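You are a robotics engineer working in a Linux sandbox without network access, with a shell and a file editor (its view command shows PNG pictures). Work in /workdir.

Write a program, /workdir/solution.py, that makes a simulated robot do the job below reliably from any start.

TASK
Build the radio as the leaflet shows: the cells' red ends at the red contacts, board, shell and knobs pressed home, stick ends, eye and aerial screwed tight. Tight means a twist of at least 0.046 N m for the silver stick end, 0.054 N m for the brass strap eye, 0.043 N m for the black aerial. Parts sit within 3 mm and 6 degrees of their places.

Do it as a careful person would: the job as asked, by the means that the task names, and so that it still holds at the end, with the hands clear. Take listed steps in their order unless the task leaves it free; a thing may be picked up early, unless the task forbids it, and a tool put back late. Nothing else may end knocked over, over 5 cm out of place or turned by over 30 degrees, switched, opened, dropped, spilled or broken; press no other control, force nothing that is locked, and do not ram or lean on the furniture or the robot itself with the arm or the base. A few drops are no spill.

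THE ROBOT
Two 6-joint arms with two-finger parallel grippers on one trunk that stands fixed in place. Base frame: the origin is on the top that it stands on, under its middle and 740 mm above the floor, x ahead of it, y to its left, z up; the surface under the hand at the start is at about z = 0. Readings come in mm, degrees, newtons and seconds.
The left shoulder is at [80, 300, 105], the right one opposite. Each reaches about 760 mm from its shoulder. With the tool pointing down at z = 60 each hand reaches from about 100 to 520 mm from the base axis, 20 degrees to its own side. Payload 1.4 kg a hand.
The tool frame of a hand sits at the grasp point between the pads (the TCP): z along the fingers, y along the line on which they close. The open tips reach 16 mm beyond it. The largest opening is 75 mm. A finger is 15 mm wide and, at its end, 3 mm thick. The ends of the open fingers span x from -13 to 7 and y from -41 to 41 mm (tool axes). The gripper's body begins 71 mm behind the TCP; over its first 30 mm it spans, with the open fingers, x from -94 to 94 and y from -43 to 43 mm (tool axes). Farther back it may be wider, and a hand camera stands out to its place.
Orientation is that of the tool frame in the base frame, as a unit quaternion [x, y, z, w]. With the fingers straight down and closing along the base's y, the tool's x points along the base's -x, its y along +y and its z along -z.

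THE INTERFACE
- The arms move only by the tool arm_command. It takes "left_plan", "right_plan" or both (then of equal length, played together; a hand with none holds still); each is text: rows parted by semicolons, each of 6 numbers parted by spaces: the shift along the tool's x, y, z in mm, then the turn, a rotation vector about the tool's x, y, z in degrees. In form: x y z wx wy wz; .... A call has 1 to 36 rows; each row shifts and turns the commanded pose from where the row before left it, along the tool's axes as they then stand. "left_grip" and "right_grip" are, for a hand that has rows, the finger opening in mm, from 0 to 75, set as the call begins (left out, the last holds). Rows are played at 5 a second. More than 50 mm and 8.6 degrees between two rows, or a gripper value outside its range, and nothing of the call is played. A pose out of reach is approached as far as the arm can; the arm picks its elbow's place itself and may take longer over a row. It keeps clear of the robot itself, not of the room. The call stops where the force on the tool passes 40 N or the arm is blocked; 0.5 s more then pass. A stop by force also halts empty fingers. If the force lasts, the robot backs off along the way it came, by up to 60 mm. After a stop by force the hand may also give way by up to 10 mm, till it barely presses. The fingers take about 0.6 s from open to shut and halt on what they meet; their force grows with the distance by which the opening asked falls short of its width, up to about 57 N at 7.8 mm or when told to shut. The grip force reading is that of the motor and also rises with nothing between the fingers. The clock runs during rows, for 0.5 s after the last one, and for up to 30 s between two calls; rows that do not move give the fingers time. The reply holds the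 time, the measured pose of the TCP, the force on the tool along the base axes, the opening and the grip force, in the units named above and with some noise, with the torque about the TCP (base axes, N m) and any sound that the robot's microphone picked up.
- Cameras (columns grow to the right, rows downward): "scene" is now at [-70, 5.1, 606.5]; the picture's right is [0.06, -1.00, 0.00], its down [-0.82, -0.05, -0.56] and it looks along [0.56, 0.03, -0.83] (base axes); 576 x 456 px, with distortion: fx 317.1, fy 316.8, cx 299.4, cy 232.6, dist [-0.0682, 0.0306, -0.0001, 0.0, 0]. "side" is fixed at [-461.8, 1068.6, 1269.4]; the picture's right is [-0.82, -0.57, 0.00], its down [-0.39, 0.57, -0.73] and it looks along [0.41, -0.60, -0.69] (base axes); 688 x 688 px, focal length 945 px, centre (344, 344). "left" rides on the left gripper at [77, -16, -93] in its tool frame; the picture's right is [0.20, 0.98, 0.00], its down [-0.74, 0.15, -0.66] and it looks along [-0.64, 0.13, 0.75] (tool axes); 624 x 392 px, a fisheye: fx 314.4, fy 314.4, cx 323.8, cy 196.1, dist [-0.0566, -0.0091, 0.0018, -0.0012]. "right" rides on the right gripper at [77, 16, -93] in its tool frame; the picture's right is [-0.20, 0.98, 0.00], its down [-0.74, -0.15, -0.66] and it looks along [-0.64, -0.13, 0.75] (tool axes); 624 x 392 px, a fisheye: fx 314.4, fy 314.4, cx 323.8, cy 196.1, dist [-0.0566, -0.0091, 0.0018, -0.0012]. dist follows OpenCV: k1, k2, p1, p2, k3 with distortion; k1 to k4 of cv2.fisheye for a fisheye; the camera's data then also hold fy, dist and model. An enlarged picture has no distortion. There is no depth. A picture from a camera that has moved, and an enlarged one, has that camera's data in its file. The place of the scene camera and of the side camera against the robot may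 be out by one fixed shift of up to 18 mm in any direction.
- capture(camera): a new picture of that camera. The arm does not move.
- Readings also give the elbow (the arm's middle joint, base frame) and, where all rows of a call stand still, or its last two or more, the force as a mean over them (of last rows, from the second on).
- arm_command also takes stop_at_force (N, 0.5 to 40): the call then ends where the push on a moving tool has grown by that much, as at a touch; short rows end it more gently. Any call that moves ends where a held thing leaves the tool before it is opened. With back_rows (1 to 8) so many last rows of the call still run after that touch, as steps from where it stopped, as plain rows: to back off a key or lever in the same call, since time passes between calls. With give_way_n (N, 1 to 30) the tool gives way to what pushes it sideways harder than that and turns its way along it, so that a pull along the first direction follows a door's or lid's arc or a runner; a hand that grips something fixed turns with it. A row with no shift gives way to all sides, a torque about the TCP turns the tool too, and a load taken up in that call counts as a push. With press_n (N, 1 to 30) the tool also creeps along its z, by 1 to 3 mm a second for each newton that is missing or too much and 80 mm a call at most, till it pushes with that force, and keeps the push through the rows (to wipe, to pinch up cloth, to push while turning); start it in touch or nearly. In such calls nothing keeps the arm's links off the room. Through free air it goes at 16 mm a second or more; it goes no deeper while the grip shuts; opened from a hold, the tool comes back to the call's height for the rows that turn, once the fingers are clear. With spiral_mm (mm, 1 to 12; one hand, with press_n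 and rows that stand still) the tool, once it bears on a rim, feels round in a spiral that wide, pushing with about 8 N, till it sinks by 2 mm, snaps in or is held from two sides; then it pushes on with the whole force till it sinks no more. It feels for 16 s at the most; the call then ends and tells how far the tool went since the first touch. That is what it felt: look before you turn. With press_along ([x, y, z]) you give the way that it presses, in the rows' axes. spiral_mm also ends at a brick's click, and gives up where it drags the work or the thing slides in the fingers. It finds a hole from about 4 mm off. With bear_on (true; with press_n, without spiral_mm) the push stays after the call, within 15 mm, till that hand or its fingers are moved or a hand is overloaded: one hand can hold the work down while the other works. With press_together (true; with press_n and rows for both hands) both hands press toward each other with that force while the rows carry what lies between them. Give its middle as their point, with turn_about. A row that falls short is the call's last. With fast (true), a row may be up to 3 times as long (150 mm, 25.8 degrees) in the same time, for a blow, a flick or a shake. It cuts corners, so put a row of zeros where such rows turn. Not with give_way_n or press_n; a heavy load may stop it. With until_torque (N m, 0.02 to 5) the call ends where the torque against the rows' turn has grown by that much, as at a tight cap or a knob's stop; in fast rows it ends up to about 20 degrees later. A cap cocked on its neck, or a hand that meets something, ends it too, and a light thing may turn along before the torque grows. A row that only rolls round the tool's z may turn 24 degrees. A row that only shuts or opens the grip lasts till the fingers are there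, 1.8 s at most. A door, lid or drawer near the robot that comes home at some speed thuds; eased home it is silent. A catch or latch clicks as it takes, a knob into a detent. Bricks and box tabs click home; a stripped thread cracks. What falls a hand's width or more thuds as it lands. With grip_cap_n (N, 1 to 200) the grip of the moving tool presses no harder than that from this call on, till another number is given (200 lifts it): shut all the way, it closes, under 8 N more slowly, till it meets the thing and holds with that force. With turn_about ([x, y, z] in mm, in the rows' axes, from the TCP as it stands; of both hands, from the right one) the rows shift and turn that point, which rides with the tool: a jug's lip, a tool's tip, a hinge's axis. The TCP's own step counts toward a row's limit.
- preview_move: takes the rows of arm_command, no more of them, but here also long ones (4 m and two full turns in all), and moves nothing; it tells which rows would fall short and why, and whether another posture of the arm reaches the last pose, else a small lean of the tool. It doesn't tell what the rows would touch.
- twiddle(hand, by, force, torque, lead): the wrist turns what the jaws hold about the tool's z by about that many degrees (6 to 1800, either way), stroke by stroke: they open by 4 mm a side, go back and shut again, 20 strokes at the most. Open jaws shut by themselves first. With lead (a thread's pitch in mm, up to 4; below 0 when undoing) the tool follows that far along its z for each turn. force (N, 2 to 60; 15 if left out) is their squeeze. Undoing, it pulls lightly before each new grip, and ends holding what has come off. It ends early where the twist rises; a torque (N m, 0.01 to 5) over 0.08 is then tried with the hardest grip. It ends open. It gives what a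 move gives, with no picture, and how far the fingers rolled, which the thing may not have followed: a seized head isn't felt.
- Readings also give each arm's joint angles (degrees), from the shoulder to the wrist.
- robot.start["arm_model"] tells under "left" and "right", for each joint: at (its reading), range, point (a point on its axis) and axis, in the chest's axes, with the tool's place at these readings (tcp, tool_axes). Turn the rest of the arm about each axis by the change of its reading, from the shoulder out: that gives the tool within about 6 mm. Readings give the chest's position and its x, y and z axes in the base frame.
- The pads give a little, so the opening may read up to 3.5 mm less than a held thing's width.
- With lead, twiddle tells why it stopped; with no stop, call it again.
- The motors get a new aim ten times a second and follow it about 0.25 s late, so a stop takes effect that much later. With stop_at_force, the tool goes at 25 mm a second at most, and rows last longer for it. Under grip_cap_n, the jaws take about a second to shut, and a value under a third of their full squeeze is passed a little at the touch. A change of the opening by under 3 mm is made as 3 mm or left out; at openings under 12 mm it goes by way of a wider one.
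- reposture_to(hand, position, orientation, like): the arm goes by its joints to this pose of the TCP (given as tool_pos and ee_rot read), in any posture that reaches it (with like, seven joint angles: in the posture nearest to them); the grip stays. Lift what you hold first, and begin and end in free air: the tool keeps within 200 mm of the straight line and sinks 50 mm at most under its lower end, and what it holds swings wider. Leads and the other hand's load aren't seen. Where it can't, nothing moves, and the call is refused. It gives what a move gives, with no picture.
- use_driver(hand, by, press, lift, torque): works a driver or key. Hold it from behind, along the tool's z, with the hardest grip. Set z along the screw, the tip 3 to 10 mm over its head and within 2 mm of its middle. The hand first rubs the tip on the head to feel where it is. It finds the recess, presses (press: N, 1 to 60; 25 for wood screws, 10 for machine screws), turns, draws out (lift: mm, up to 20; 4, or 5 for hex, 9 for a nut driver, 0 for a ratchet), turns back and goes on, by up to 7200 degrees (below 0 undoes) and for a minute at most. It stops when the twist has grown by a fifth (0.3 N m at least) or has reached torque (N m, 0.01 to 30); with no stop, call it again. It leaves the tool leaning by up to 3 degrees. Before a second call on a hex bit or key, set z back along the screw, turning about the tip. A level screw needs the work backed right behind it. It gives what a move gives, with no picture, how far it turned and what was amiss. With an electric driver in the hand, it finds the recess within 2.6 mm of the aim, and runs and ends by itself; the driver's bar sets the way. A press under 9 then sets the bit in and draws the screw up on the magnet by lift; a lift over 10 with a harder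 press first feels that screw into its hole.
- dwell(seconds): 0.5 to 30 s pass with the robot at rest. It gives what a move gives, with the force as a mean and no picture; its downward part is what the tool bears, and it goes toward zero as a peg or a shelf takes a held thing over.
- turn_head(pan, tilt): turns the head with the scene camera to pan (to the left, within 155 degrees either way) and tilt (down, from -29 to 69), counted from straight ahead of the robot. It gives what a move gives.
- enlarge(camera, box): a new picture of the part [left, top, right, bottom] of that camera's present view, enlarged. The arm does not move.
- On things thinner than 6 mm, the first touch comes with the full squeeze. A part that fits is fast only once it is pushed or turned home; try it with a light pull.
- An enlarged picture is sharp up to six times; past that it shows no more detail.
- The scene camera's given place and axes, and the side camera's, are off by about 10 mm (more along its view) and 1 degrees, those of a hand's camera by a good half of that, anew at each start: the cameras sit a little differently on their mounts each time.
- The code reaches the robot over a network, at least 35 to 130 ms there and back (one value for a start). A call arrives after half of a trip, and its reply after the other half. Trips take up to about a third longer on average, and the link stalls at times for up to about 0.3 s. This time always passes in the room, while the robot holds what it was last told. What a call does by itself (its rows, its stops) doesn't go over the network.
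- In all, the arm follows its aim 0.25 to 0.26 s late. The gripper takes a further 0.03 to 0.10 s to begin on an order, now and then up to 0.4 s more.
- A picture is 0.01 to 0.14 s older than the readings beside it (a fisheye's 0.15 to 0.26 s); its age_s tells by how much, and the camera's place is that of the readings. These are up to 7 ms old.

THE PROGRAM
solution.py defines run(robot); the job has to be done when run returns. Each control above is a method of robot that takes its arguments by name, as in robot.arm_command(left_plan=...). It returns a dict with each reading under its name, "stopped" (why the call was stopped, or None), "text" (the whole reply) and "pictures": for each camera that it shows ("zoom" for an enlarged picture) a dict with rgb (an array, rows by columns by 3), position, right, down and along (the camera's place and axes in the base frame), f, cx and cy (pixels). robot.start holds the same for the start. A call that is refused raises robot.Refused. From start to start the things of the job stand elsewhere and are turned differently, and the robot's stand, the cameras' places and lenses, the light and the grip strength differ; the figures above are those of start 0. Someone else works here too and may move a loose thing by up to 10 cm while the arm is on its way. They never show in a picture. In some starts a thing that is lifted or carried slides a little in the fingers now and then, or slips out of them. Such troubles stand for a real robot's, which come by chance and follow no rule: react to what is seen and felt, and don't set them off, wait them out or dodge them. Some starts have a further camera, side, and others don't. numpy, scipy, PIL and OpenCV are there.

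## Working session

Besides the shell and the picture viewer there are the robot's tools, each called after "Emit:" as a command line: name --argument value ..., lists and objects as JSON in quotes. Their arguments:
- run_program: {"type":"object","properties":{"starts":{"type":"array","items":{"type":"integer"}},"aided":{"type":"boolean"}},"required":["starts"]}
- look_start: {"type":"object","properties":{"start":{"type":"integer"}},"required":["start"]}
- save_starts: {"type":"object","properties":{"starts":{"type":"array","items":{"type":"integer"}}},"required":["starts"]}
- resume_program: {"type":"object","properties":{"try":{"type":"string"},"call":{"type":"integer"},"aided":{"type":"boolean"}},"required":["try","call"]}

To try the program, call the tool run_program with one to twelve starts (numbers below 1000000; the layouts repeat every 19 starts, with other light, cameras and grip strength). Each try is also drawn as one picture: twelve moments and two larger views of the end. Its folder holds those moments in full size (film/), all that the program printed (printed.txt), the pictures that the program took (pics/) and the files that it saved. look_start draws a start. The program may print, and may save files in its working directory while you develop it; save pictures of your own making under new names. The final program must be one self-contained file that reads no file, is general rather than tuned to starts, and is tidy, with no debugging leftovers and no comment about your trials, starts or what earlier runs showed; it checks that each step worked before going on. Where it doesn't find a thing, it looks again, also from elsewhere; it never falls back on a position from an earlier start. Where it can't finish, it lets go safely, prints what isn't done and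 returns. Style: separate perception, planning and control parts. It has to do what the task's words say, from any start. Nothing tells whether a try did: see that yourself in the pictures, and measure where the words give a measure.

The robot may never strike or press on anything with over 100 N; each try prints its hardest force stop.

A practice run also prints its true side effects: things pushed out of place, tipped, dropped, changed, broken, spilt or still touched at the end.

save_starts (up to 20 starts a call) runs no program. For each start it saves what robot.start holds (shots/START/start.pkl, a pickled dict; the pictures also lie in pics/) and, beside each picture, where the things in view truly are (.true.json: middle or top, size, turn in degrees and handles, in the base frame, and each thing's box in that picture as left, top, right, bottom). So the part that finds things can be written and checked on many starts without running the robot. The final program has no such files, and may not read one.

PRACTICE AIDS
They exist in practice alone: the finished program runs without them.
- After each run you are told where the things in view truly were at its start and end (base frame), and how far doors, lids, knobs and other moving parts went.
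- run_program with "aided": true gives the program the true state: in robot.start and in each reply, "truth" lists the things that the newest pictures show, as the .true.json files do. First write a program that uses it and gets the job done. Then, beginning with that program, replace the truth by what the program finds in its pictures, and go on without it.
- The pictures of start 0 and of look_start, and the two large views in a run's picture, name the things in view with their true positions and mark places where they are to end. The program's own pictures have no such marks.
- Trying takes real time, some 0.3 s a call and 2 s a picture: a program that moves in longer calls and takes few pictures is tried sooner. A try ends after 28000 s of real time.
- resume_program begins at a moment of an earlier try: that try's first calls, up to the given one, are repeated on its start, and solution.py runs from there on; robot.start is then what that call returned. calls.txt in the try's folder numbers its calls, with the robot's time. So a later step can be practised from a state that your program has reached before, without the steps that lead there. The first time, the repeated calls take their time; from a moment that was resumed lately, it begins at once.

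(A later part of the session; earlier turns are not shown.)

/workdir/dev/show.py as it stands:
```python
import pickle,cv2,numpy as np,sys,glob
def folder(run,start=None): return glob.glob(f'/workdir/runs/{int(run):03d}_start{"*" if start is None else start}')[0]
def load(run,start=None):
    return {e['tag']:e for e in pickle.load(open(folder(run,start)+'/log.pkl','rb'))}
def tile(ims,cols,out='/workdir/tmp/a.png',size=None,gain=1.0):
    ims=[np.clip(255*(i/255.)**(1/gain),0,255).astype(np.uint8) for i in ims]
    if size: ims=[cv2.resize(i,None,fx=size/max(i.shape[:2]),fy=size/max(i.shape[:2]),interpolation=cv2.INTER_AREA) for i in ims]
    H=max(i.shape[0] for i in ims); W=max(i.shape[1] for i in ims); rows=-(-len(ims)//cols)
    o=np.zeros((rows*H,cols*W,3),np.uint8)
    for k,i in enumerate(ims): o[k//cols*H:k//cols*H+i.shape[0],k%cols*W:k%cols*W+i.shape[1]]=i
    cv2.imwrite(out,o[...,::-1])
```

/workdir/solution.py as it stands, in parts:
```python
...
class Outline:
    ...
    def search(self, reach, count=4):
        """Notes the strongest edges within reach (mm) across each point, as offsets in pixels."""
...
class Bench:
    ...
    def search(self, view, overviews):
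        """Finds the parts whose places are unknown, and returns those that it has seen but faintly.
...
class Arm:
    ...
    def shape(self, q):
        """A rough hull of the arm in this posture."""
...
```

View /workdir/tmp/a.png

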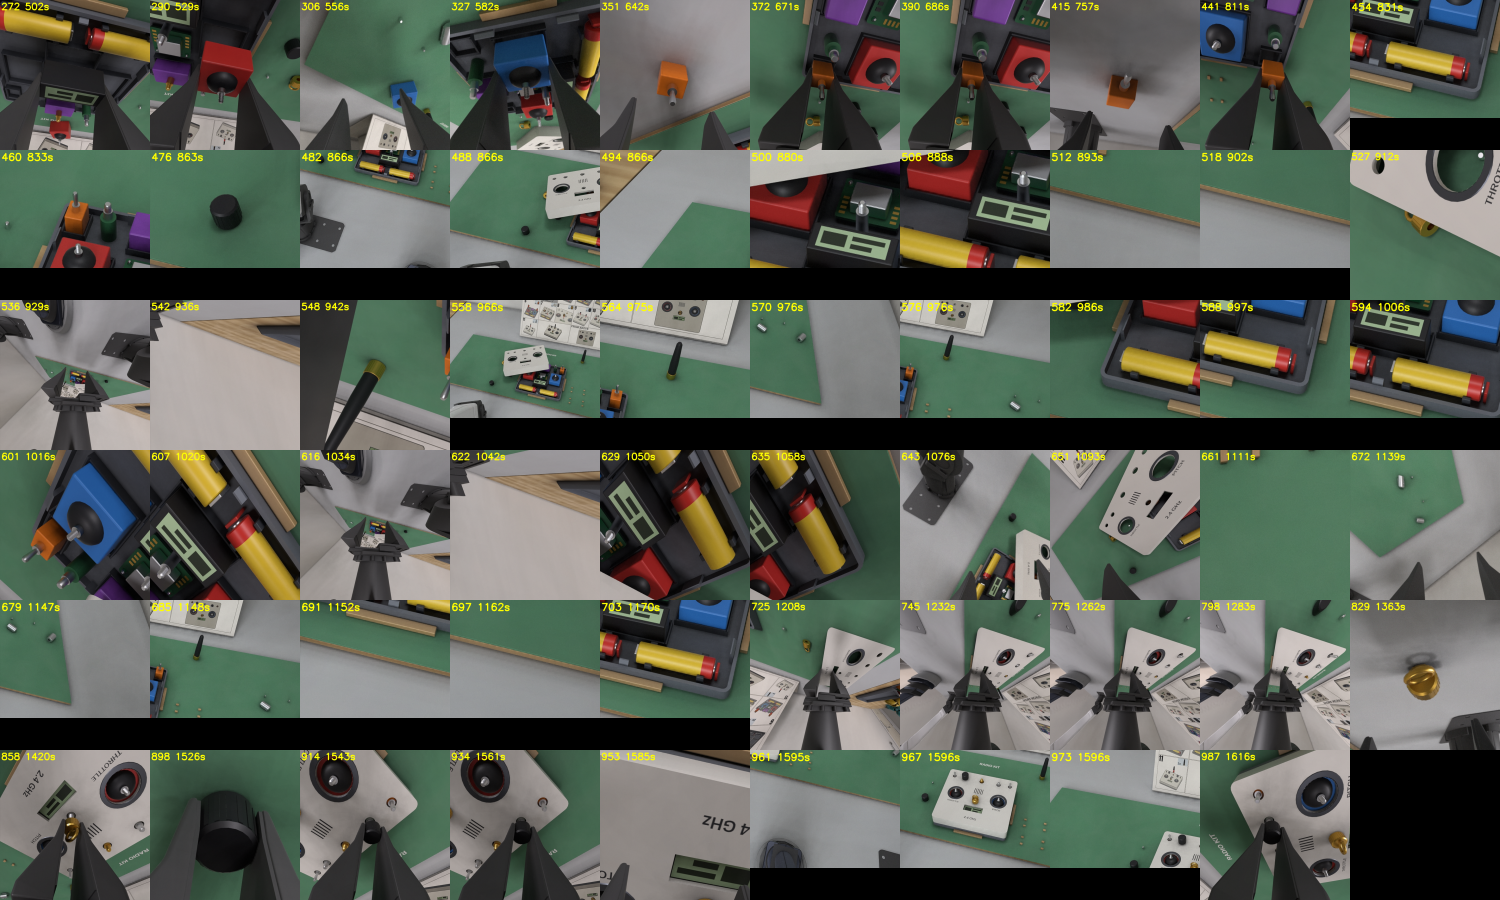

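View /workdir/runs/037_start1020/film.png

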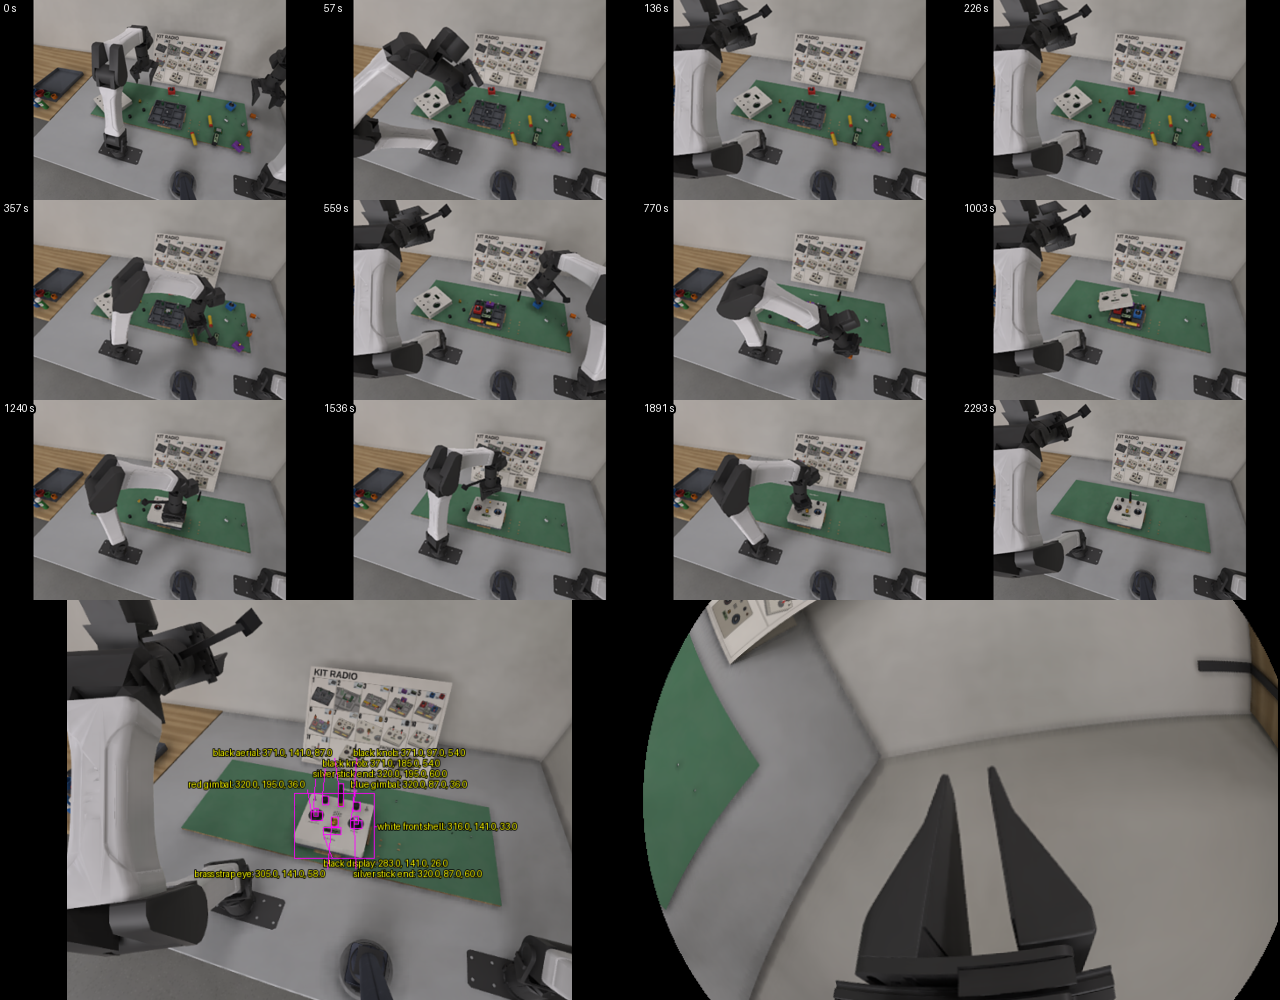

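```bash
cd /workdir && export PYTHONPATH=$PYTHONPATH:/workdir/dev && cat > tmp/y1.py <<'E'
import sys,glob,cv2,numpy as np
from show import tile
def pics(s):
    run=f'/workdir/runs/037_start{s}'
    fs=sorted(glob.glob(run+'/pics/*_zoom.png'),key=lambda f:int(f.split('/')[-1].split('_')[0]))
    calls=[l.split() for l in open(run+'/calls.txt') if 'enlarge' in l]
    return list(zip(fs,calls))
ims=[]
for s,c in [(1013,385),(1015,252),(1019,357),(1019,445),(1020,474),(1020,957),(1022,179)]:
    P=pics(s); i=[k for k,(f,l) in enumerate(P) if int(l[0])==c][0]
    for f,l in P[i-6:i+2]:
        im=cv2.imread(f)[...,::-1].copy()
        cv2.putText(im,f'{s} {l[0]} {float(l[1]):.0f}s',(5,40),0,1.3,(255,255,0),3); ims.append(im)
tile(ims,8,size=190)
E
python tmp/y1.py && ls -la tmp/a.png
```

```text
-rw-r--r-- 1 agent agent 2498221 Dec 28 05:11 tmp/a.png
```

View /workdir/tmp/a.png

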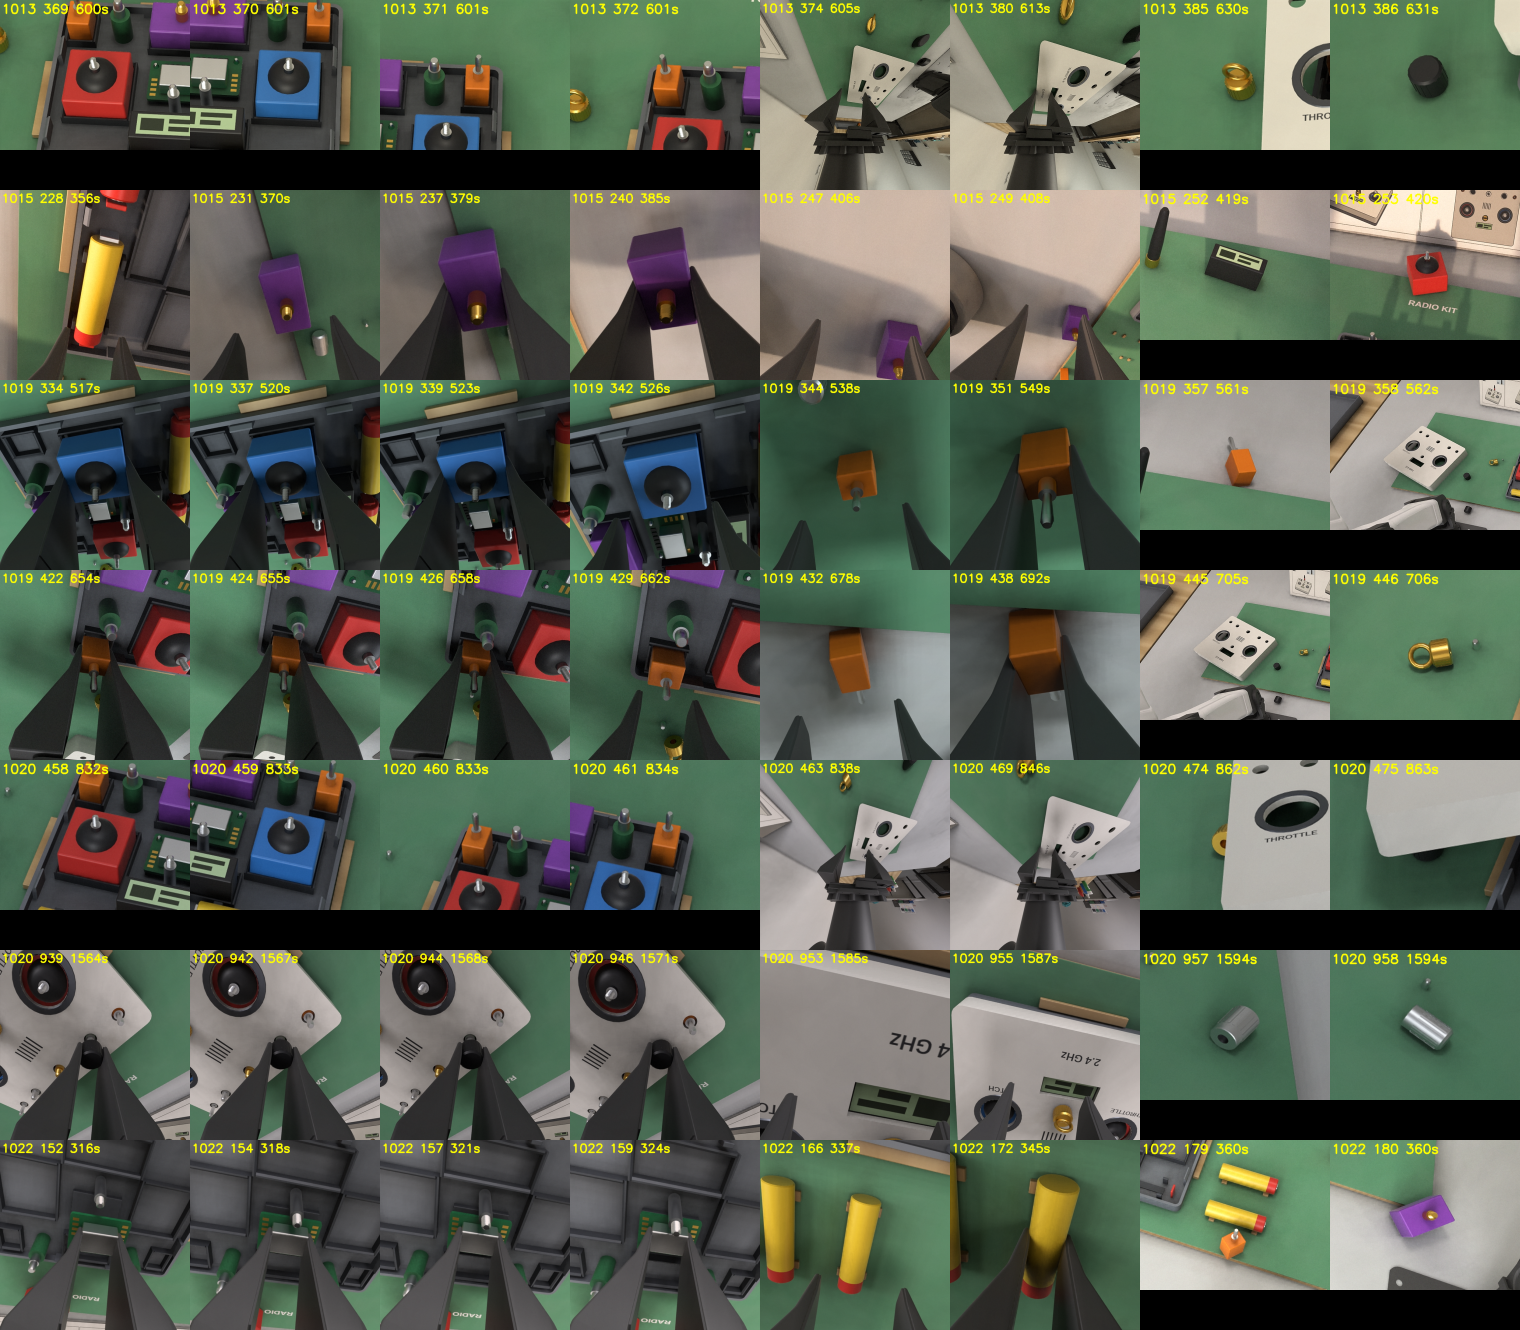

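```bash
cd /workdir && export PYTHONPATH=$PYTHONPATH:/workdir/dev && ls runs/037_start1012/film | tr '\n' ' ' && cat > tmp/y2.py <<'E'
import glob,cv2,numpy as np
from show import tile
ims=[]
for s in range(1012,1024):
    im=cv2.imread(f'/workdir/runs/037_start{s}/film.png')[...,::-1]
    t=im[400:600,960:1280].copy()
    t=cv2.resize(t[40:150,100:240],None,fx=3,fy=3,interpolation=cv2.INTER_CUBIC)
    fs=sorted(glob.glob(f'/workdir/runs/037_start{s}/film/*'))
    full=cv2.imread([f for f in fs if f.endswith('.png') or f.endswith('.jpg')][-1])[...,::-1]
    print(s,fs[-1].split('/')[-1],full.shape)
    h,w=full.shape[:2]
    t=cv2.resize(full[int(.2*h):int(.75*h),int(.25*w):int(.8*w)],None,fx=2,fy=2,interpolation=cv2.INTER_CUBIC)
    cv2.putText(t,str(s),(5,40),0,1.3,(255,255,0),3); ims.append(t)
tile(ims,4,size=380)
E
python tmp/y2.py | head -3
python - <<'E'
import ast,re,collections
src=open('/workdir/solution.py').read(); tree=ast.parse(src)
names=collections.Counter(re.findall(r'[A-Za-z_]\w*',src))
defs=[n.name for n in ast.walk(tree) if isinstance(n,(ast.FunctionDef,ast.ClassDef))]
consts=[t.id for n in tree.body if isinstance(n,ast.Assign) for tt in n.targets for t in ast.walk(tt) if isinstance(t,ast.Name)]
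print('unused',[d for d in defs+consts if names[d]<2 and not d.startswith('__')])
print([l for l in src.splitlines() if re.search(r'\b(trial|layout|debug|TODO|start \d|run \d)',l,re.I)])
E
cmp solution.py tmp/final_037.py && cmp solution.py runs/037_start1012/solution.py && echo same
```

```text
00_0s.png 01_55s.png 02_102s.png 03_180s.png 04_262s.png 05_421s.png 06_578s.png 07_837s.png 08_982s.png 09_1218s.png 10_1429s.png 11_1736s.png 1012 11_1736s.png (400, 640, 3)
1013 11_1691s.png (400, 640, 3)
1014 11_2073s.png (400, 640, 3)
unused ['run']
[]
same
```

```bash
cd /workdir && export PYTHONPATH=$PYTHONPATH:/workdir/dev && python tmp/y2.py > /dev/null && ls -la tmp/a.png
```

```text
-rw-r--r-- 1 agent agent 1253348 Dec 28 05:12 tmp/a.png
```

View /workdir/tmp/a.png

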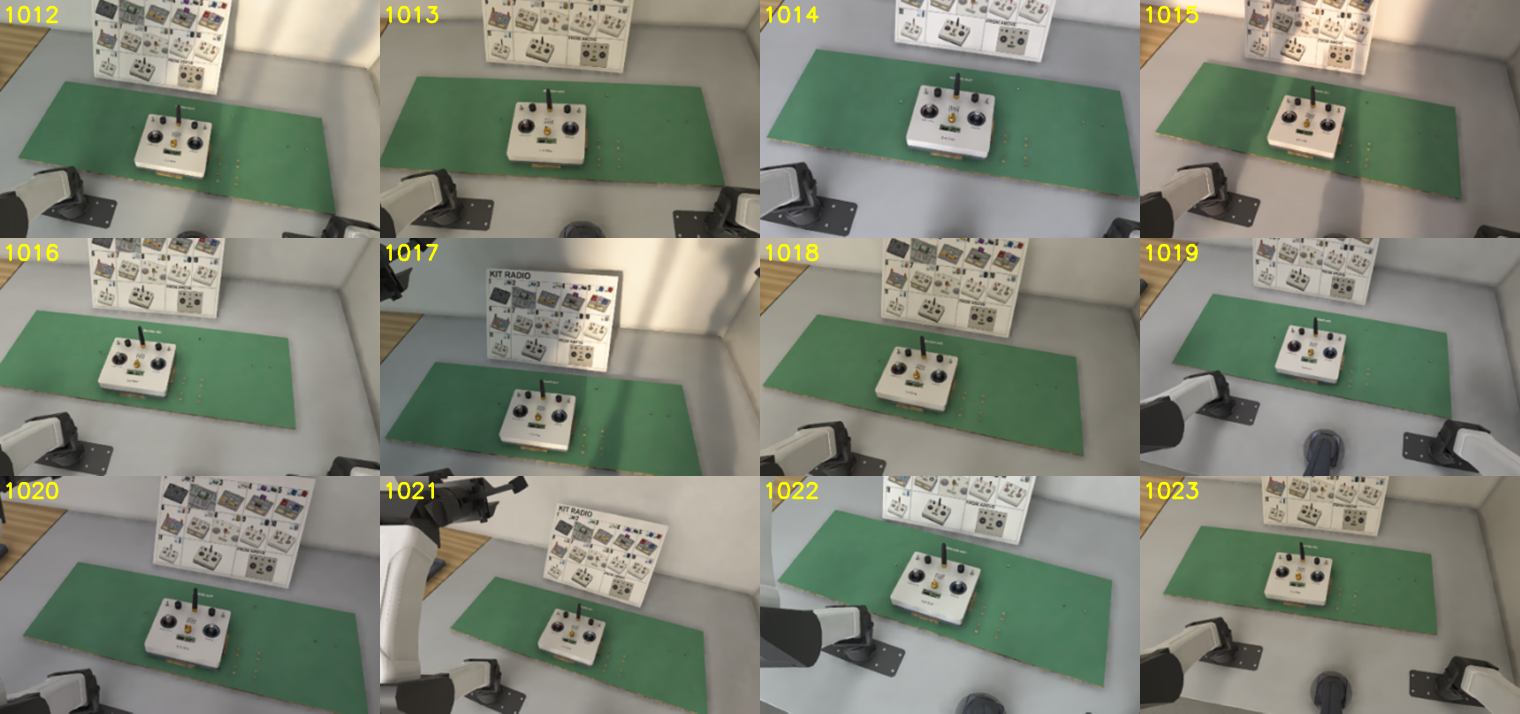

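Emit:
run_program --starts '[1024,1025,1026,1027,1028,1029,1030]' --aided false

```text
start 1024: the program ran to its end; ended at 1753 s after 1010 calls; force stops 0; side effects: none; picture: runs/038_start1024/film.png
truly, at the start (base frame, mm): yellow cell middle [226.0, 0.0, 17.0], turned -166.0 degrees; yellow cell middle [300.0, -10.0, 17.0], turned -90.0 degrees; black display middle [215.0, -261.0, 22.0], turned 100.0 degrees; purple radio module middle [444.0, -138.0, 30.0], turned 91.0 degrees; red gimbal middle [475.0, 114.0, 32.0], turned 86.0 degrees; orange switch middle [391.0, -252.0, 32.0], turned -4.0 degrees; blue gimbal middle [463.0, -202.0, 32.0], turned -28.0 degrees; orange switch middle [213.0, -145.0, 32.0], turned -99.0 degrees; green main board middle [310.0, -110.0, 15.0], turned -90.0 degrees; white front shell middle [298.0, 432.0, 21.0], turned -125.0 degrees; silver stick end middle [352.0, -140.0, 14.0], turned -164.0 degrees; black knob middle [245.0, 265.0, 16.0], turned 19.0 degrees; silver stick end middle [406.0, -294.0, 10.0], turned -102.0 degrees; black knob middle [288.0, 270.0, 16.0], turned 58.0 degrees; brass strap eye middle [360.0, 275.0, 21.0], turned -90.0 degrees; black aerial middle [455.0, -10.0, 48.0], turned -90.0 degrees
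truly, at the end (base frame, mm): yellow cell middle [254.0, 100.0, 22.0], turned -91.0 degrees; yellow cell middle [256.0, 184.0, 22.0], turned -92.0 degrees; black display middle [283.0, 141.0, 26.0], turned -91.0 degrees; purple radio module middle [370.0, 139.0, 34.0], turned 90.0 degrees; red gimbal middle [320.0, 194.0, 36.0], turned 0.0 degrees; orange switch middle [370.0, 66.0, 36.0], turned 89.0 degrees; blue gimbal middle [318.0, 86.0, 36.0], turned 90.0 degrees; orange switch middle [373.0, 212.0, 36.0], turned -92.0 degrees; green main board middle [329.0, 140.0, 24.0], turned -91.0 degrees; white front shell middle [315.0, 140.0, 33.0], turned -91.0 degrees; silver stick end middle [320.0, 194.0, 60.0], turned -52.0 degrees; black knob middle [370.0, 95.0, 54.0], turned -12.0 degrees; silver stick end middle [318.0, 86.0, 60.0], turned -109.0 degrees; black knob middle [371.0, 183.0, 54.0], turned -64.0 degrees; brass strap eye middle [304.0, 140.0, 58.0], turned -130.0 degrees; black aerial middle [370.0, 139.0, 87.0], turned 175.0 degrees
The radio is built.

start 1025: the program ran to its end; ended at 1839 s after 904 calls; force stops 0; side effects: none; picture: runs/038_start1025/film.png
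truly, at the start (base frame, mm): yellow cell middle [169.0, -43.0, 17.0], turned -33.0 degrees; yellow cell middle [250.0, -60.0, 17.0], turned -90.0 degrees; black display middle [212.0, -259.0, 22.0], turned 23.0 degrees; purple radio module middle [351.0, -309.0, 30.0], turned -22.0 degrees; red gimbal middle [391.0, 39.0, 32.0], turned 150.0 degrees; orange switch middle [158.0, -111.0, 32.0], turned -106.0 degrees; blue gimbal middle [425.0, -182.0, 32.0], turned -172.0 degrees; orange switch middle [126.0, -289.0, 10.0], turned 105.0 degrees; green main board middle [260.0, -160.0, 15.0], turned -90.0 degrees; white front shell middle [301.0, 364.0, 21.0], turned 145.0 degrees; silver stick end middle [367.0, -187.0, 14.0], turned 150.0 degrees; black knob middle [136.0, 184.0, 8.0], turned -86.0 degrees; silver stick end middle [326.0, -229.0, 14.0], turned -113.0 degrees; black knob middle [254.0, 211.0, 16.0], turned 79.0 degrees; brass strap eye middle [371.0, 183.0, 16.0], turned -15.0 degrees; black aerial middle [405.0, -60.0, 48.0], turned -90.0 degrees
truly, at the end (base frame, mm): yellow cell middle [205.0, 133.0, 22.0], turned -90.0 degrees; yellow cell middle [205.0, 48.0, 22.0], turned -90.0 degrees; black display middle [232.0, 91.0, 26.0], turned -90.0 degrees; purple radio module middle [321.0, 91.0, 34.0], turned 91.0 degrees; red gimbal middle [270.0, 145.0, 36.0], turned 91.0 degrees; orange switch middle [322.0, 163.0, 36.0], turned -90.0 degrees; blue gimbal middle [269.0, 37.0, 36.0], turned 91.0 degrees; orange switch middle [321.0, 18.0, 36.0], turned 91.0 degrees; green main board middle [280.0, 91.0, 24.0], turned -90.0 degrees; white front shell middle [266.0, 91.0, 33.0], turned -90.0 degrees; silver stick end middle [270.0, 145.0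, 60.0], turned 135.0 degrees; black knob middle [321.0, 47.0, 54.0], turned -11.0 degrees; silver stick end middle [269.0, 37.0, 60.0], turned -29.0 degrees; black knob middle [321.0, 135.0, 54.0], turned -71.0 degrees; brass strap eye middle [255.0, 91.0, 58.0], turned 66.0 degrees; black aerial middle [321.0, 91.0, 87.0], turned -84.0 degrees
The radio is built.

start 1026: the program ran to its end; ended at 2103 s after 1178 calls; force stops 0; side effects: none; picture: runs/038_start1026/film.png
truly, at the start (base frame, mm): yellow cell middle [173.0, -56.0, 17.0], turned 21.0 degrees; yellow cell middle [249.0, -104.0, 17.0], turned 87.0 degrees; black display middle [157.0, -147.0, 22.0], turned -92.0 degrees; purple radio module middle [260.0, -326.0, 30.0], turned -84.0 degrees; red gimbal middle [453.0, 170.0, 32.0], turned 61.0 degrees; orange switch middle [159.0, -356.0, 8.0], turned -31.0 degrees; blue gimbal middle [418.0, -317.0, 32.0], turned 173.0 degrees; orange switch middle [221.0, -184.0, 32.0], turned -15.0 degrees; green main board middle [271.0, -179.0, 15.0], turned 95.0 degrees; white front shell middle [306.0, 365.0, 21.0], turned 139.0 degrees; silver stick end middle [353.0, -224.0, 14.0], turned -101.0 degrees; black knob middle [159.0, 158.0, 16.0], turned 176.0 degrees; silver stick end middle [370.0, -308.0, 14.0], turned -109.0 degrees; black knob middle [255.0, 225.0, 16.0], turned -90.0 degrees; brass strap eye middle [310.0, 225.0, 21.0], turned -90.0 degrees; black aerial middle [405.0, -60.0, 48.0], turned -90.0 degrees
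truly, at the end (base frame, mm): yellow cell middle [204.0, 132.0, 22.0], turned -90.0 degrees; yellow cell middle [205.0, 48.0, 22.0], turned -90.0 degrees; black display middle [232.0, 90.0, 26.0], turned -90.0 degrees; purple radio module middle [320.0, 91.0, 34.0], turned 91.0 degrees; red gimbal middle [269.0, 145.0, 36.0], turned -179.0 degrees; orange switch middle [320.0, 18.0, 36.0], turned 90.0 degrees; blue gimbal middle [269.0, 37.0, 36.0], turned -179.0 degrees; orange switch middle [321.0, 164.0, 36.0], turned 90.0 degrees; green main board middle [279.0, 91.0, 24.0], turned -90.0 degrees; white front shell middle [265.0, 91.0, 33.0], turned -90.0 degrees; silver stick end middle [269.0, 37.0, 60.0], turned -71.0 degrees; black knob middle [320.0, 47.0, 54.0], turned 56.0 degrees; silver stick end middle [269.0, 145.0, 60.0], turned -69.0 degrees; black knob middle [320.0, 135.0, 54.0], turned 154.0 degrees; brass strap eye middle [254.0, 91.0, 58.0], turned -148.0 degrees; black aerial middle [320.0, 91.0, 87.0], turned -88.0 degrees
The radio is built.

start 1027: the program ran to its end; ended at 1793 s after 1018 calls; force stops 0; side effects: none; picture: runs/038_start1027/film.png
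truly, at the start (base frame, mm): yellow cell middle [155.0, 31.0, 9.0], turned -68.0 degrees; yellow cell middle [300.0, -10.0, 17.0], turned -90.0 degrees; black display middle [207.0, -37.0, 22.0], turned 18.0 degrees; purple radio module middle [231.0, -278.0, 30.0], turned -60.0 degrees; red gimbal middle [466.0, 267.0, 32.0], turned -162.0 degrees; orange switch middle [347.0, -175.0, 32.0], turned -117.0 degrees; blue gimbal middle [378.0, -274.0, 32.0], turned 140.0 degrees; orange switch middle [359.0, -113.0, 32.0], turned 34.0 degrees; green main board middle [310.0, -110.0, 15.0], turned -90.0 degrees; white front shell middle [255.0, 448.0, 21.0], turned 45.0 degrees; silver stick end middle [405.0, -140.0, 14.0], turned -119.0 degrees; black knob middle [212.0, 252.0, 16.0], turned 89.0 degrees; silver stick end middle [336.0, -212.0, 14.0], turned 119.0 degrees; black knob middle [280.0, 282.0, 16.0], turned 175.0 degrees; brass strap eye middle [379.0, 261.0, 16.0], turned 180.0 degrees; black aerial middle [455.0, -10.0, 48.0], turned -90.0 degrees
truly, at the end (base frame, mm): yellow cell middle [255.0, 183.0, 22.0], turned -91.0 degrees; black display middle [282.0, 141.0, 26.0], turned -91.0 degrees; purple radio module middle [370.0, 140.0, 34.0], turned 91.0 degrees; red gimbal middle [320.0, 194.0, 36.0], turned 91.0 degrees; orange switch middle [372.0, 213.0, 36.0], turned 90.0 degrees; blue gimbal middle [319.0, 86.0, 36.0], turned -89.0 degrees; green main board middle [329.0, 140.0, 24.0], turned -91.0 degrees; white front shell middle [315.0, 140.0, 33.0], turned -90.0 degrees; silver stick end middle [320.0, 194.0, 60.0], turned 69.0 degrees; black knob middle [370.0, 96.0, 54.0], turned 118.0 degrees; silver stick end middle [319.0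, 86.0, 60.0], turned 177.0 degrees; black knob middle [370.0, 184.0, 54.0], turned 53.0 degrees; brass strap eye middle [304.0, 141.0, 58.0], turned -75.0 degrees; black aerial middle [370.0, 140.0, 87.0], turned 165.0 degrees
The radio is built.

start 1028: the program ran to its end; ended at 1681 s after 925 calls; force stops 0; side effects: none; picture: runs/038_start1028/film.png
truly, at the start (base frame, mm): yellow cell middle [200.0, -10.0, 17.0], turned -90.0 degrees; yellow cell middle [250.0, -10.0, 17.0], turned -90.0 degrees; black display middle [297.0, -273.0, 22.0], turned -179.0 degrees; purple radio module middle [186.0, -227.0, 30.0], turned -24.0 degrees; red gimbal middle [408.0, 238.0, 32.0], turned -140.0 degrees; orange switch middle [167.0, -32.0, 32.0], turned -150.0 degrees; blue gimbal middle [391.0, -183.0, 32.0], turned -140.0 degrees; orange switch middle [354.0, -101.0, 32.0], turned 112.0 degrees; green main board middle [252.0, -123.0, 15.0], turned -32.0 degrees; white front shell middle [232.0, 501.0, 21.0], turned -50.0 degrees; silver stick end middle [334.0, -194.0, 14.0], turned -68.0 degrees; black knob middle [216.0, 257.0, 16.0], turned -136.0 degrees; silver stick end middle [385.0, -253.0, 14.0], turned -172.0 degrees; black knob middle [248.0, 316.0, 16.0], turned 71.0 degrees; brass strap eye middle [377.0, 316.0, 16.0], turned -93.0 degrees; black aerial middle [405.0, -10.0, 48.0], turned -90.0 degrees
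truly, at the end (base frame, mm): yellow cell middle [205.0, 98.0, 22.0], turned -90.0 degrees; yellow cell middle [205.0, 182.0, 22.0], turned -90.0 degrees; black display middle [233.0, 140.0, 26.0], turned -90.0 degrees; purple radio module middle [321.0, 141.0, 34.0], turned 91.0 degrees; red gimbal middle [270.0, 195.0, 36.0], turned -179.0 degrees; orange switch middle [321.0, 213.0, 36.0], turned 90.0 degrees; blue gimbal middle [270.0, 87.0, 36.0], turned -179.0 degrees; orange switch middle [321.0, 68.0, 36.0], turned 88.0 degrees; green main board middle [280.0, 141.0, 24.0], turned -90.0 degrees; white front shell middle [266.0, 141.0, 33.0], turned -90.0 degrees; silver stick end middle [270.0, 87.0, 60.0], turned -115.0 degrees; black knob middle [321.0, 97.0, 54.0], turned -166.0 degrees; silver stick end middle [270.0, 195.0, 60.0], turned -27.0 degrees; black knob middle [321.0, 185.0, 54.0], turned 12.0 degrees; brass strap eye middle [255.0, 141.0, 58.0], turned -101.0 degrees; black aerial middle [321.0, 141.0, 87.0], turned 32.0 degrees
The radio is built.

start 1029: the program ran to its end; ended at 1858 s after 983 calls; force stops 0; side effects: none; picture: runs/038_start1029/film.png
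truly, at the start (base frame, mm): yellow cell middle [200.0, 40.0, 17.0], turned -90.0 degrees; yellow cell middle [250.0, 40.0, 17.0], turned -90.0 degrees; black display middle [172.0, -44.0, 22.0], turned 47.0 degrees; purple radio module middle [167.0, -166.0, 30.0], turned -36.0 degrees; red gimbal middle [391.0, 91.0, 32.0], turned 101.0 degrees; orange switch middle [297.0, -34.0, 32.0], turned -150.0 degrees; blue gimbal middle [394.0, -186.0, 32.0], turned 54.0 degrees; orange switch middle [170.0, -262.0, 10.0], turned -9.0 degrees; green main board middle [250.0, -32.0, 15.0], turned -108.0 degrees; white front shell middle [336.0, 537.0, 21.0], turned -89.0 degrees; silver stick end middle [390.0, -99.0, 14.0], turned 70.0 degrees; black knob middle [159.0, 329.0, 16.0], turned -117.0 degrees; silver stick end middle [305.0, -244.0, 6.0], turned -50.0 degrees; black knob middle [255.0, 325.0, 16.0], turned -90.0 degrees; brass strap eye middle [377.0, 337.0, 16.0], turned -10.0 degrees; black aerial middle [405.0, 40.0, 48.0], turned -90.0 degrees
truly, at the end (base frame, mm): yellow cell middle [204.0, 231.0, 22.0], turned -90.0 degrees; yellow cell middle [204.0, 147.0, 22.0], turned -90.0 degrees; black display middle [232.0, 189.0, 26.0], turned -90.0 degrees; purple radio module middle [320.0, 190.0, 34.0], turned -89.0 degrees; red gimbal middle [269.0, 243.0, 36.0], turned -179.0 degrees; orange switch middle [320.0, 262.0, 36.0], turned -90.0 degrees; blue gimbal middle [269.0, 135.0, 36.0], turned -179.0 degrees; orange switch middle [321.0, 117.0, 36.0], turned 90.0 degrees; green main board middle [279.0, 189.0, 24.0], turned -90.0 degrees; white front shell middle [265.0, 189.0, 33.0], turned -90.0 degrees; silver stick end middle [269.0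, 135.0, 60.0], turned 126.0 degrees; black knob middle [320.0, 145.0, 54.0], turned -147.0 degrees; silver stick end middle [269.0, 243.0, 60.0], turned -138.0 degrees; black knob middle [320.0, 233.0, 54.0], turned 150.0 degrees; brass strap eye middle [254.0, 189.0, 58.0], turned -20.0 degrees; black aerial middle [320.0, 190.0, 87.0], turned 1.0 degrees
The radio is built.

start 1030: the program ran to its end; ended at 1661 s after 923 calls; force stops 0; side effects: none; picture: runs/038_start1030/film.png
truly, at the start (base frame, mm): yellow cell middle [154.0, -24.0, 9.0], turned -108.0 degrees; yellow cell middle [300.0, -110.0, 17.0], turned -90.0 degrees; black display middle [484.0, -222.0, 22.0], turned -62.0 degrees; purple radio module middle [307.0, -375.0, 30.0], turned -103.0 degrees; red gimbal middle [483.0, 0.0, 32.0], turned 103.0 degrees; orange switch middle [444.0, -377.0, 32.0], turned -159.0 degrees; blue gimbal middle [223.0, -358.0, 32.0], turned 156.0 degrees; orange switch middle [474.0, -311.0, 32.0], turned -30.0 degrees; green main board middle [310.0, -210.0, 15.0], turned -90.0 degrees; white front shell middle [322.0, 383.0, 21.0], turned 45.0 degrees; silver stick end middle [397.0, -245.0, 14.0], turned -160.0 degrees; black knob middle [250.0, 175.0, 16.0], turned -90.0 degrees; silver stick end middle [413.0, -323.0, 14.0], turned -104.0 degrees; black knob middle [302.0, 193.0, 16.0], turned 83.0 degrees; brass strap eye middle [436.0, 219.0, 16.0], turned -29.0 degrees; black aerial middle [455.0, -110.0, 48.0], turned -90.0 degrees
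truly, at the end (base frame, mm): yellow cell middle [256.0, 83.0, 22.0], turned -91.0 degrees; yellow cell middle [254.0, -1.0, 22.0], turned -91.0 degrees; black display middle [282.0, 40.0, 26.0], turned -91.0 degrees; purple radio module middle [370.0, 39.0, 34.0], turned 90.0 degrees; red gimbal middle [320.0, 94.0, 36.0], turned -90.0 degrees; orange switch middle [373.0, 113.0, 36.0], turned 89.0 degrees; blue gimbal middle [318.0, -14.0, 36.0], turned -90.0 degrees; orange switch middle [370.0, -34.0, 36.0], turned 89.0 degrees; green main board middle [329.0, 40.0, 24.0], turned -90.0 degrees; white front shell middle [315.0, 40.0, 33.0], turned -91.0 degrees; silver stick end middle [318.0, -14.0, 60.0], turned -66.0 degrees; black knob middle [369.0, -5.0, 54.0], turned -91.0 degrees; silver stick end middle [320.0, 94.0, 60.0], turned 149.0 degrees; black knob middle [371.0, 83.0, 54.0], turned -8.0 degrees; brass strap eye middle [304.0, 41.0, 58.0], turned -23.0 degrees; black aerial middle [370.0, 39.0, 87.0], turned 16.0 degrees
The radio is built.
```

```bash
cd /workdir && cmp solution.py tmp/final_037.py && echo same && ls runs/038_start1027/film | tr '\n' ' ' && python - <<'E'
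for s in range(1024,1031):
    L=[l.split() for l in open(f'/workdir/runs/038_start{s}/calls.txt')]
    out=[];n=0
    for l in L:
        if l[3]=='enlarge':
            if n==0: st=l
            n+=1
        else:
            if n>=7: out.append(f'{st[0]}@{float(st[1]):.0f}s x{n}')
            n=0
    print(s,out,[l[0] for l in L if l[3]=='dwell'])
E
```

```text
same
00_0s.png 01_51s.png 02_118s.png 03_174s.png 04_269s.png 05_423s.png 06_648s.png 07_841s.png 08_1044s.png 09_1228s.png 10_1520s.png 11_1793s.png 1024 ['3@11s x19', '69@129s x33', '458@695s x8'] []
1025 ['3@11s x19', '67@128s x45', '459@763s x8'] []
1026 ['3@11s x19', '68@128s x49', '125@207s x8', '155@257s x11', '167@266s x12', '181@286s x8', '194@312s x29', '248@391s x16', '586@891s x9', '692@1109s x8'] ['119', '243']
1027 ['3@11s x19', '69@120s x35', '489@741s x8'] ['143', '903']
1028 ['3@11s x19', '68@125s x35', '398@619s x8', '512@753s x15'] []
1029 ['3@11s x19', '68@141s x58', '414@695s x8', '623@1069s x32'] ['620']
1030 ['3@11s x19', '67@112s x33', '412@647s x8'] []
```

View /workdir/runs/038_start1027/film.png

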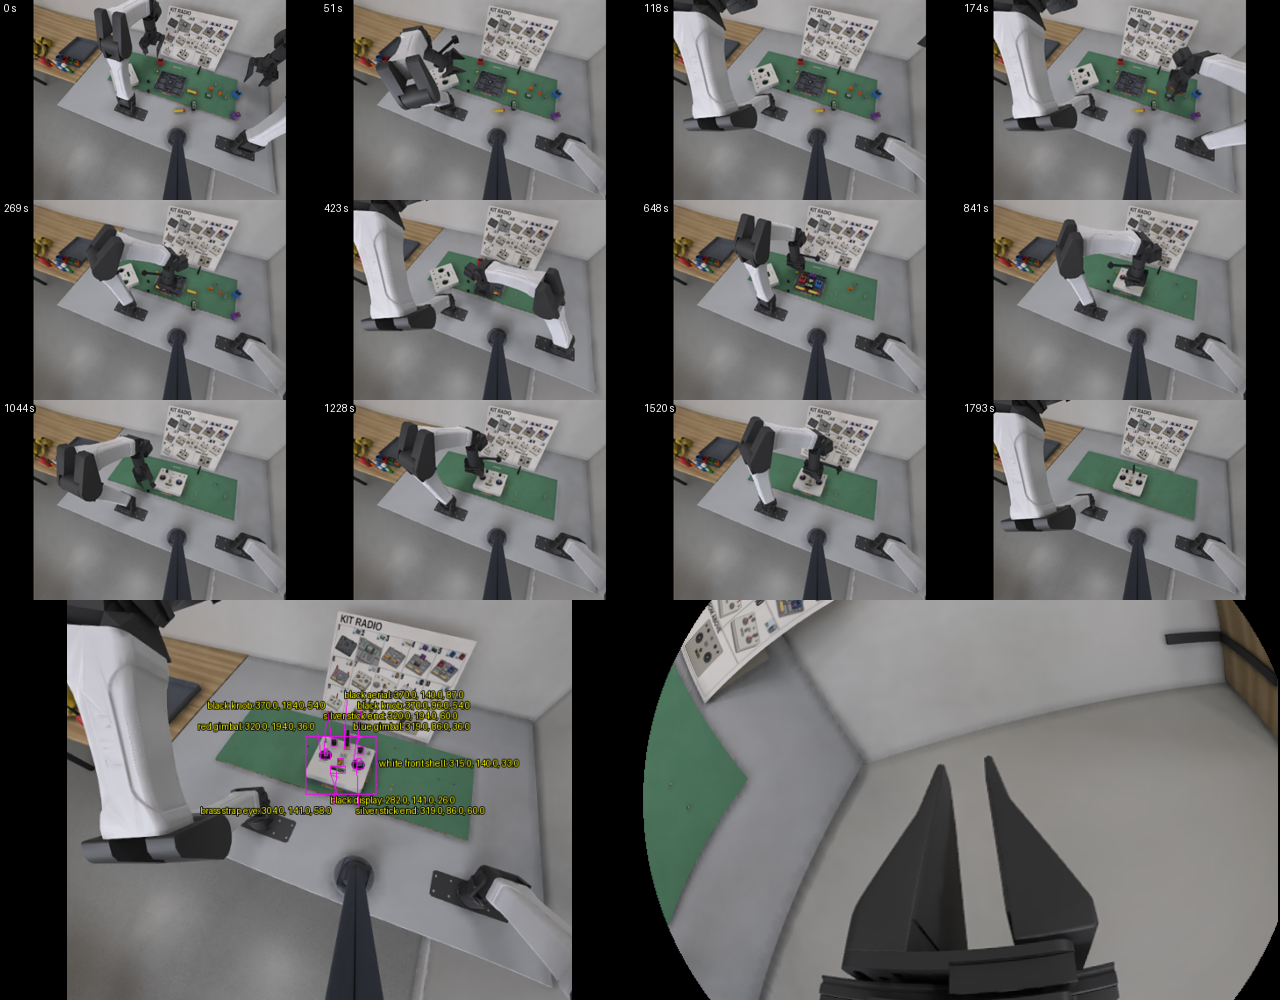

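```bash
cd /workdir && export PYTHONPATH=$PYTHONPATH:/workdir/dev && cat > tmp/y3.py <<'E'
import glob,cv2,numpy as np
from show import tile
def pics(s):
    run=f'/workdir/runs/038_start{s}'
    fs=sorted(glob.glob(run+'/pics/*_zoom.png'),key=lambda f:int(f.split('/')[-1].split('_')[0]))
    calls=[l.split() for l in open(run+'/calls.txt') if 'enlarge' in l]
    return list(zip(fs,calls))
def lab(s,f,l):
    im=cv2.imread(f)[...,::-1].copy()
    cv2.putText(im,f'{s} {l[0]} {float(l[1]):.0f}s',(5,40),0,1.3,(255,255,0),3); return im
if __name__=='__main__':
    P=pics(1027)
    sel=[p for p in P if 489<=int(p[1][0])<=496]+P[-4:]
    tile([lab(1027,*p) for p in sel],4,size=360)
E
python tmp/y3.py && ls -la tmp/a.png
```

```text
-rw-r--r-- 1 agent agent 1715156 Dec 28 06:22 tmp/a.png
```

View /workdir/tmp/a.png

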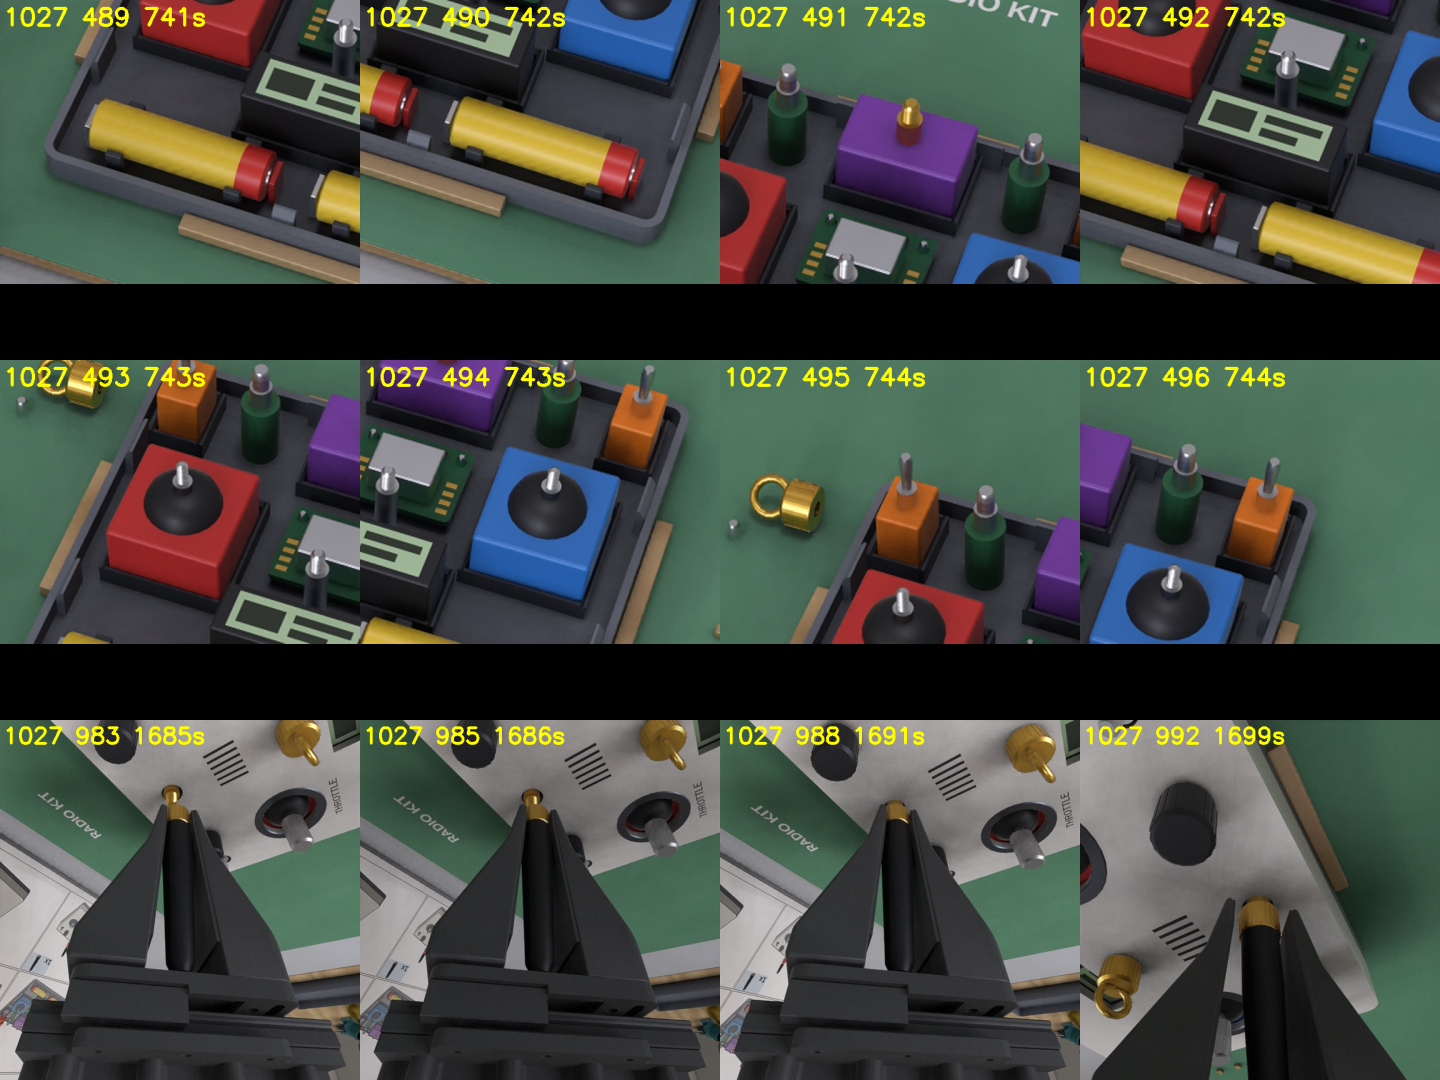

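```bash
cd /workdir && export PYTHONPATH=$PYTHONPATH:/workdir/dev:/workdir/tmp && cat > tmp/y4.py <<'E'
import glob,cv2
from y3 import pics,lab
from show import tile
ims=[]
for s,c in [(1026,125),(1026,194),(1026,248),(1026,692),(1028,512),(1029,623)]:
    P=pics(s); i=[k for k,(f,l) in enumerate(P) if int(l[0])==c][0]
    ims+=[lab(s,*p) for p in P[i-6:i+2]]
for s in range(1024,1031):
    full=cv2.imread(sorted(glob.glob(f'/workdir/runs/038_start{s}/film/*'))[-1])[...,::-1]
    h,w=full.shape[:2]
    t=cv2.resize(full[int(.2*h):int(.7*h),int(.35*w):int(.68*w)],None,fx=2.5,fy=2.5,interpolation=cv2.INTER_CUBIC)
    cv2.putText(t,f'{s} end',(5,40),0,1.3,(255,255,0),3); ims.append(t)
tile(ims,8,size=190)
E
python tmp/y4.py && ls -la tmp/a.png && grep -n "^TIGHT" solution.py && grep -n -A22 "def twist" solution.py | cut -c1-150
```

```text
-rw-r--r-- 1 agent agent 2570565 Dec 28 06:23 tmp/a.png
2282:TIGHT = 2.5       # a thread is tightened to so many times the twist that is asked
2261:    def twist(self, postures, torque, **options):
2262-        """Turns through these postures until it takes this torque. Returns the angle, and whether the torque came."""
2263-        before = self.T
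2264-        rows = [step_between(A, B) for A, B in itertools.pairwise(self.commands(postures[::4]))]
2265-        stopped = self.play(rows, until_torque=torque, **options)['stopped']
2266-        return (heading(before[:, 1]) - heading(self.T[:, 1]) + 60) % 360 - 60, 'torque' in (stopped or '')
2267-
2268-    def ease_off(self):
2269-        """Takes back a push, so that the hand stays where it is when the fingers open."""
2270-        self.press(1.5, 1.2)
2271-
2272-    def grip(self, opening, **options):
2273-        return self.play([np.zeros(6)], opening, **options)
2274-
2275-
2276-# ======================================================================
2277-# Control: skills
2278-# ======================================================================
2279-
2280-GRIP_FORCE = 45.0
2281-SCREW_GRIP = 60.0
2282-TIGHT = 2.5       # a thread is tightened to so many times the twist that is asked
2283-POISE = 2.7       # a load is aimed from this height over the mouth of its guides
```

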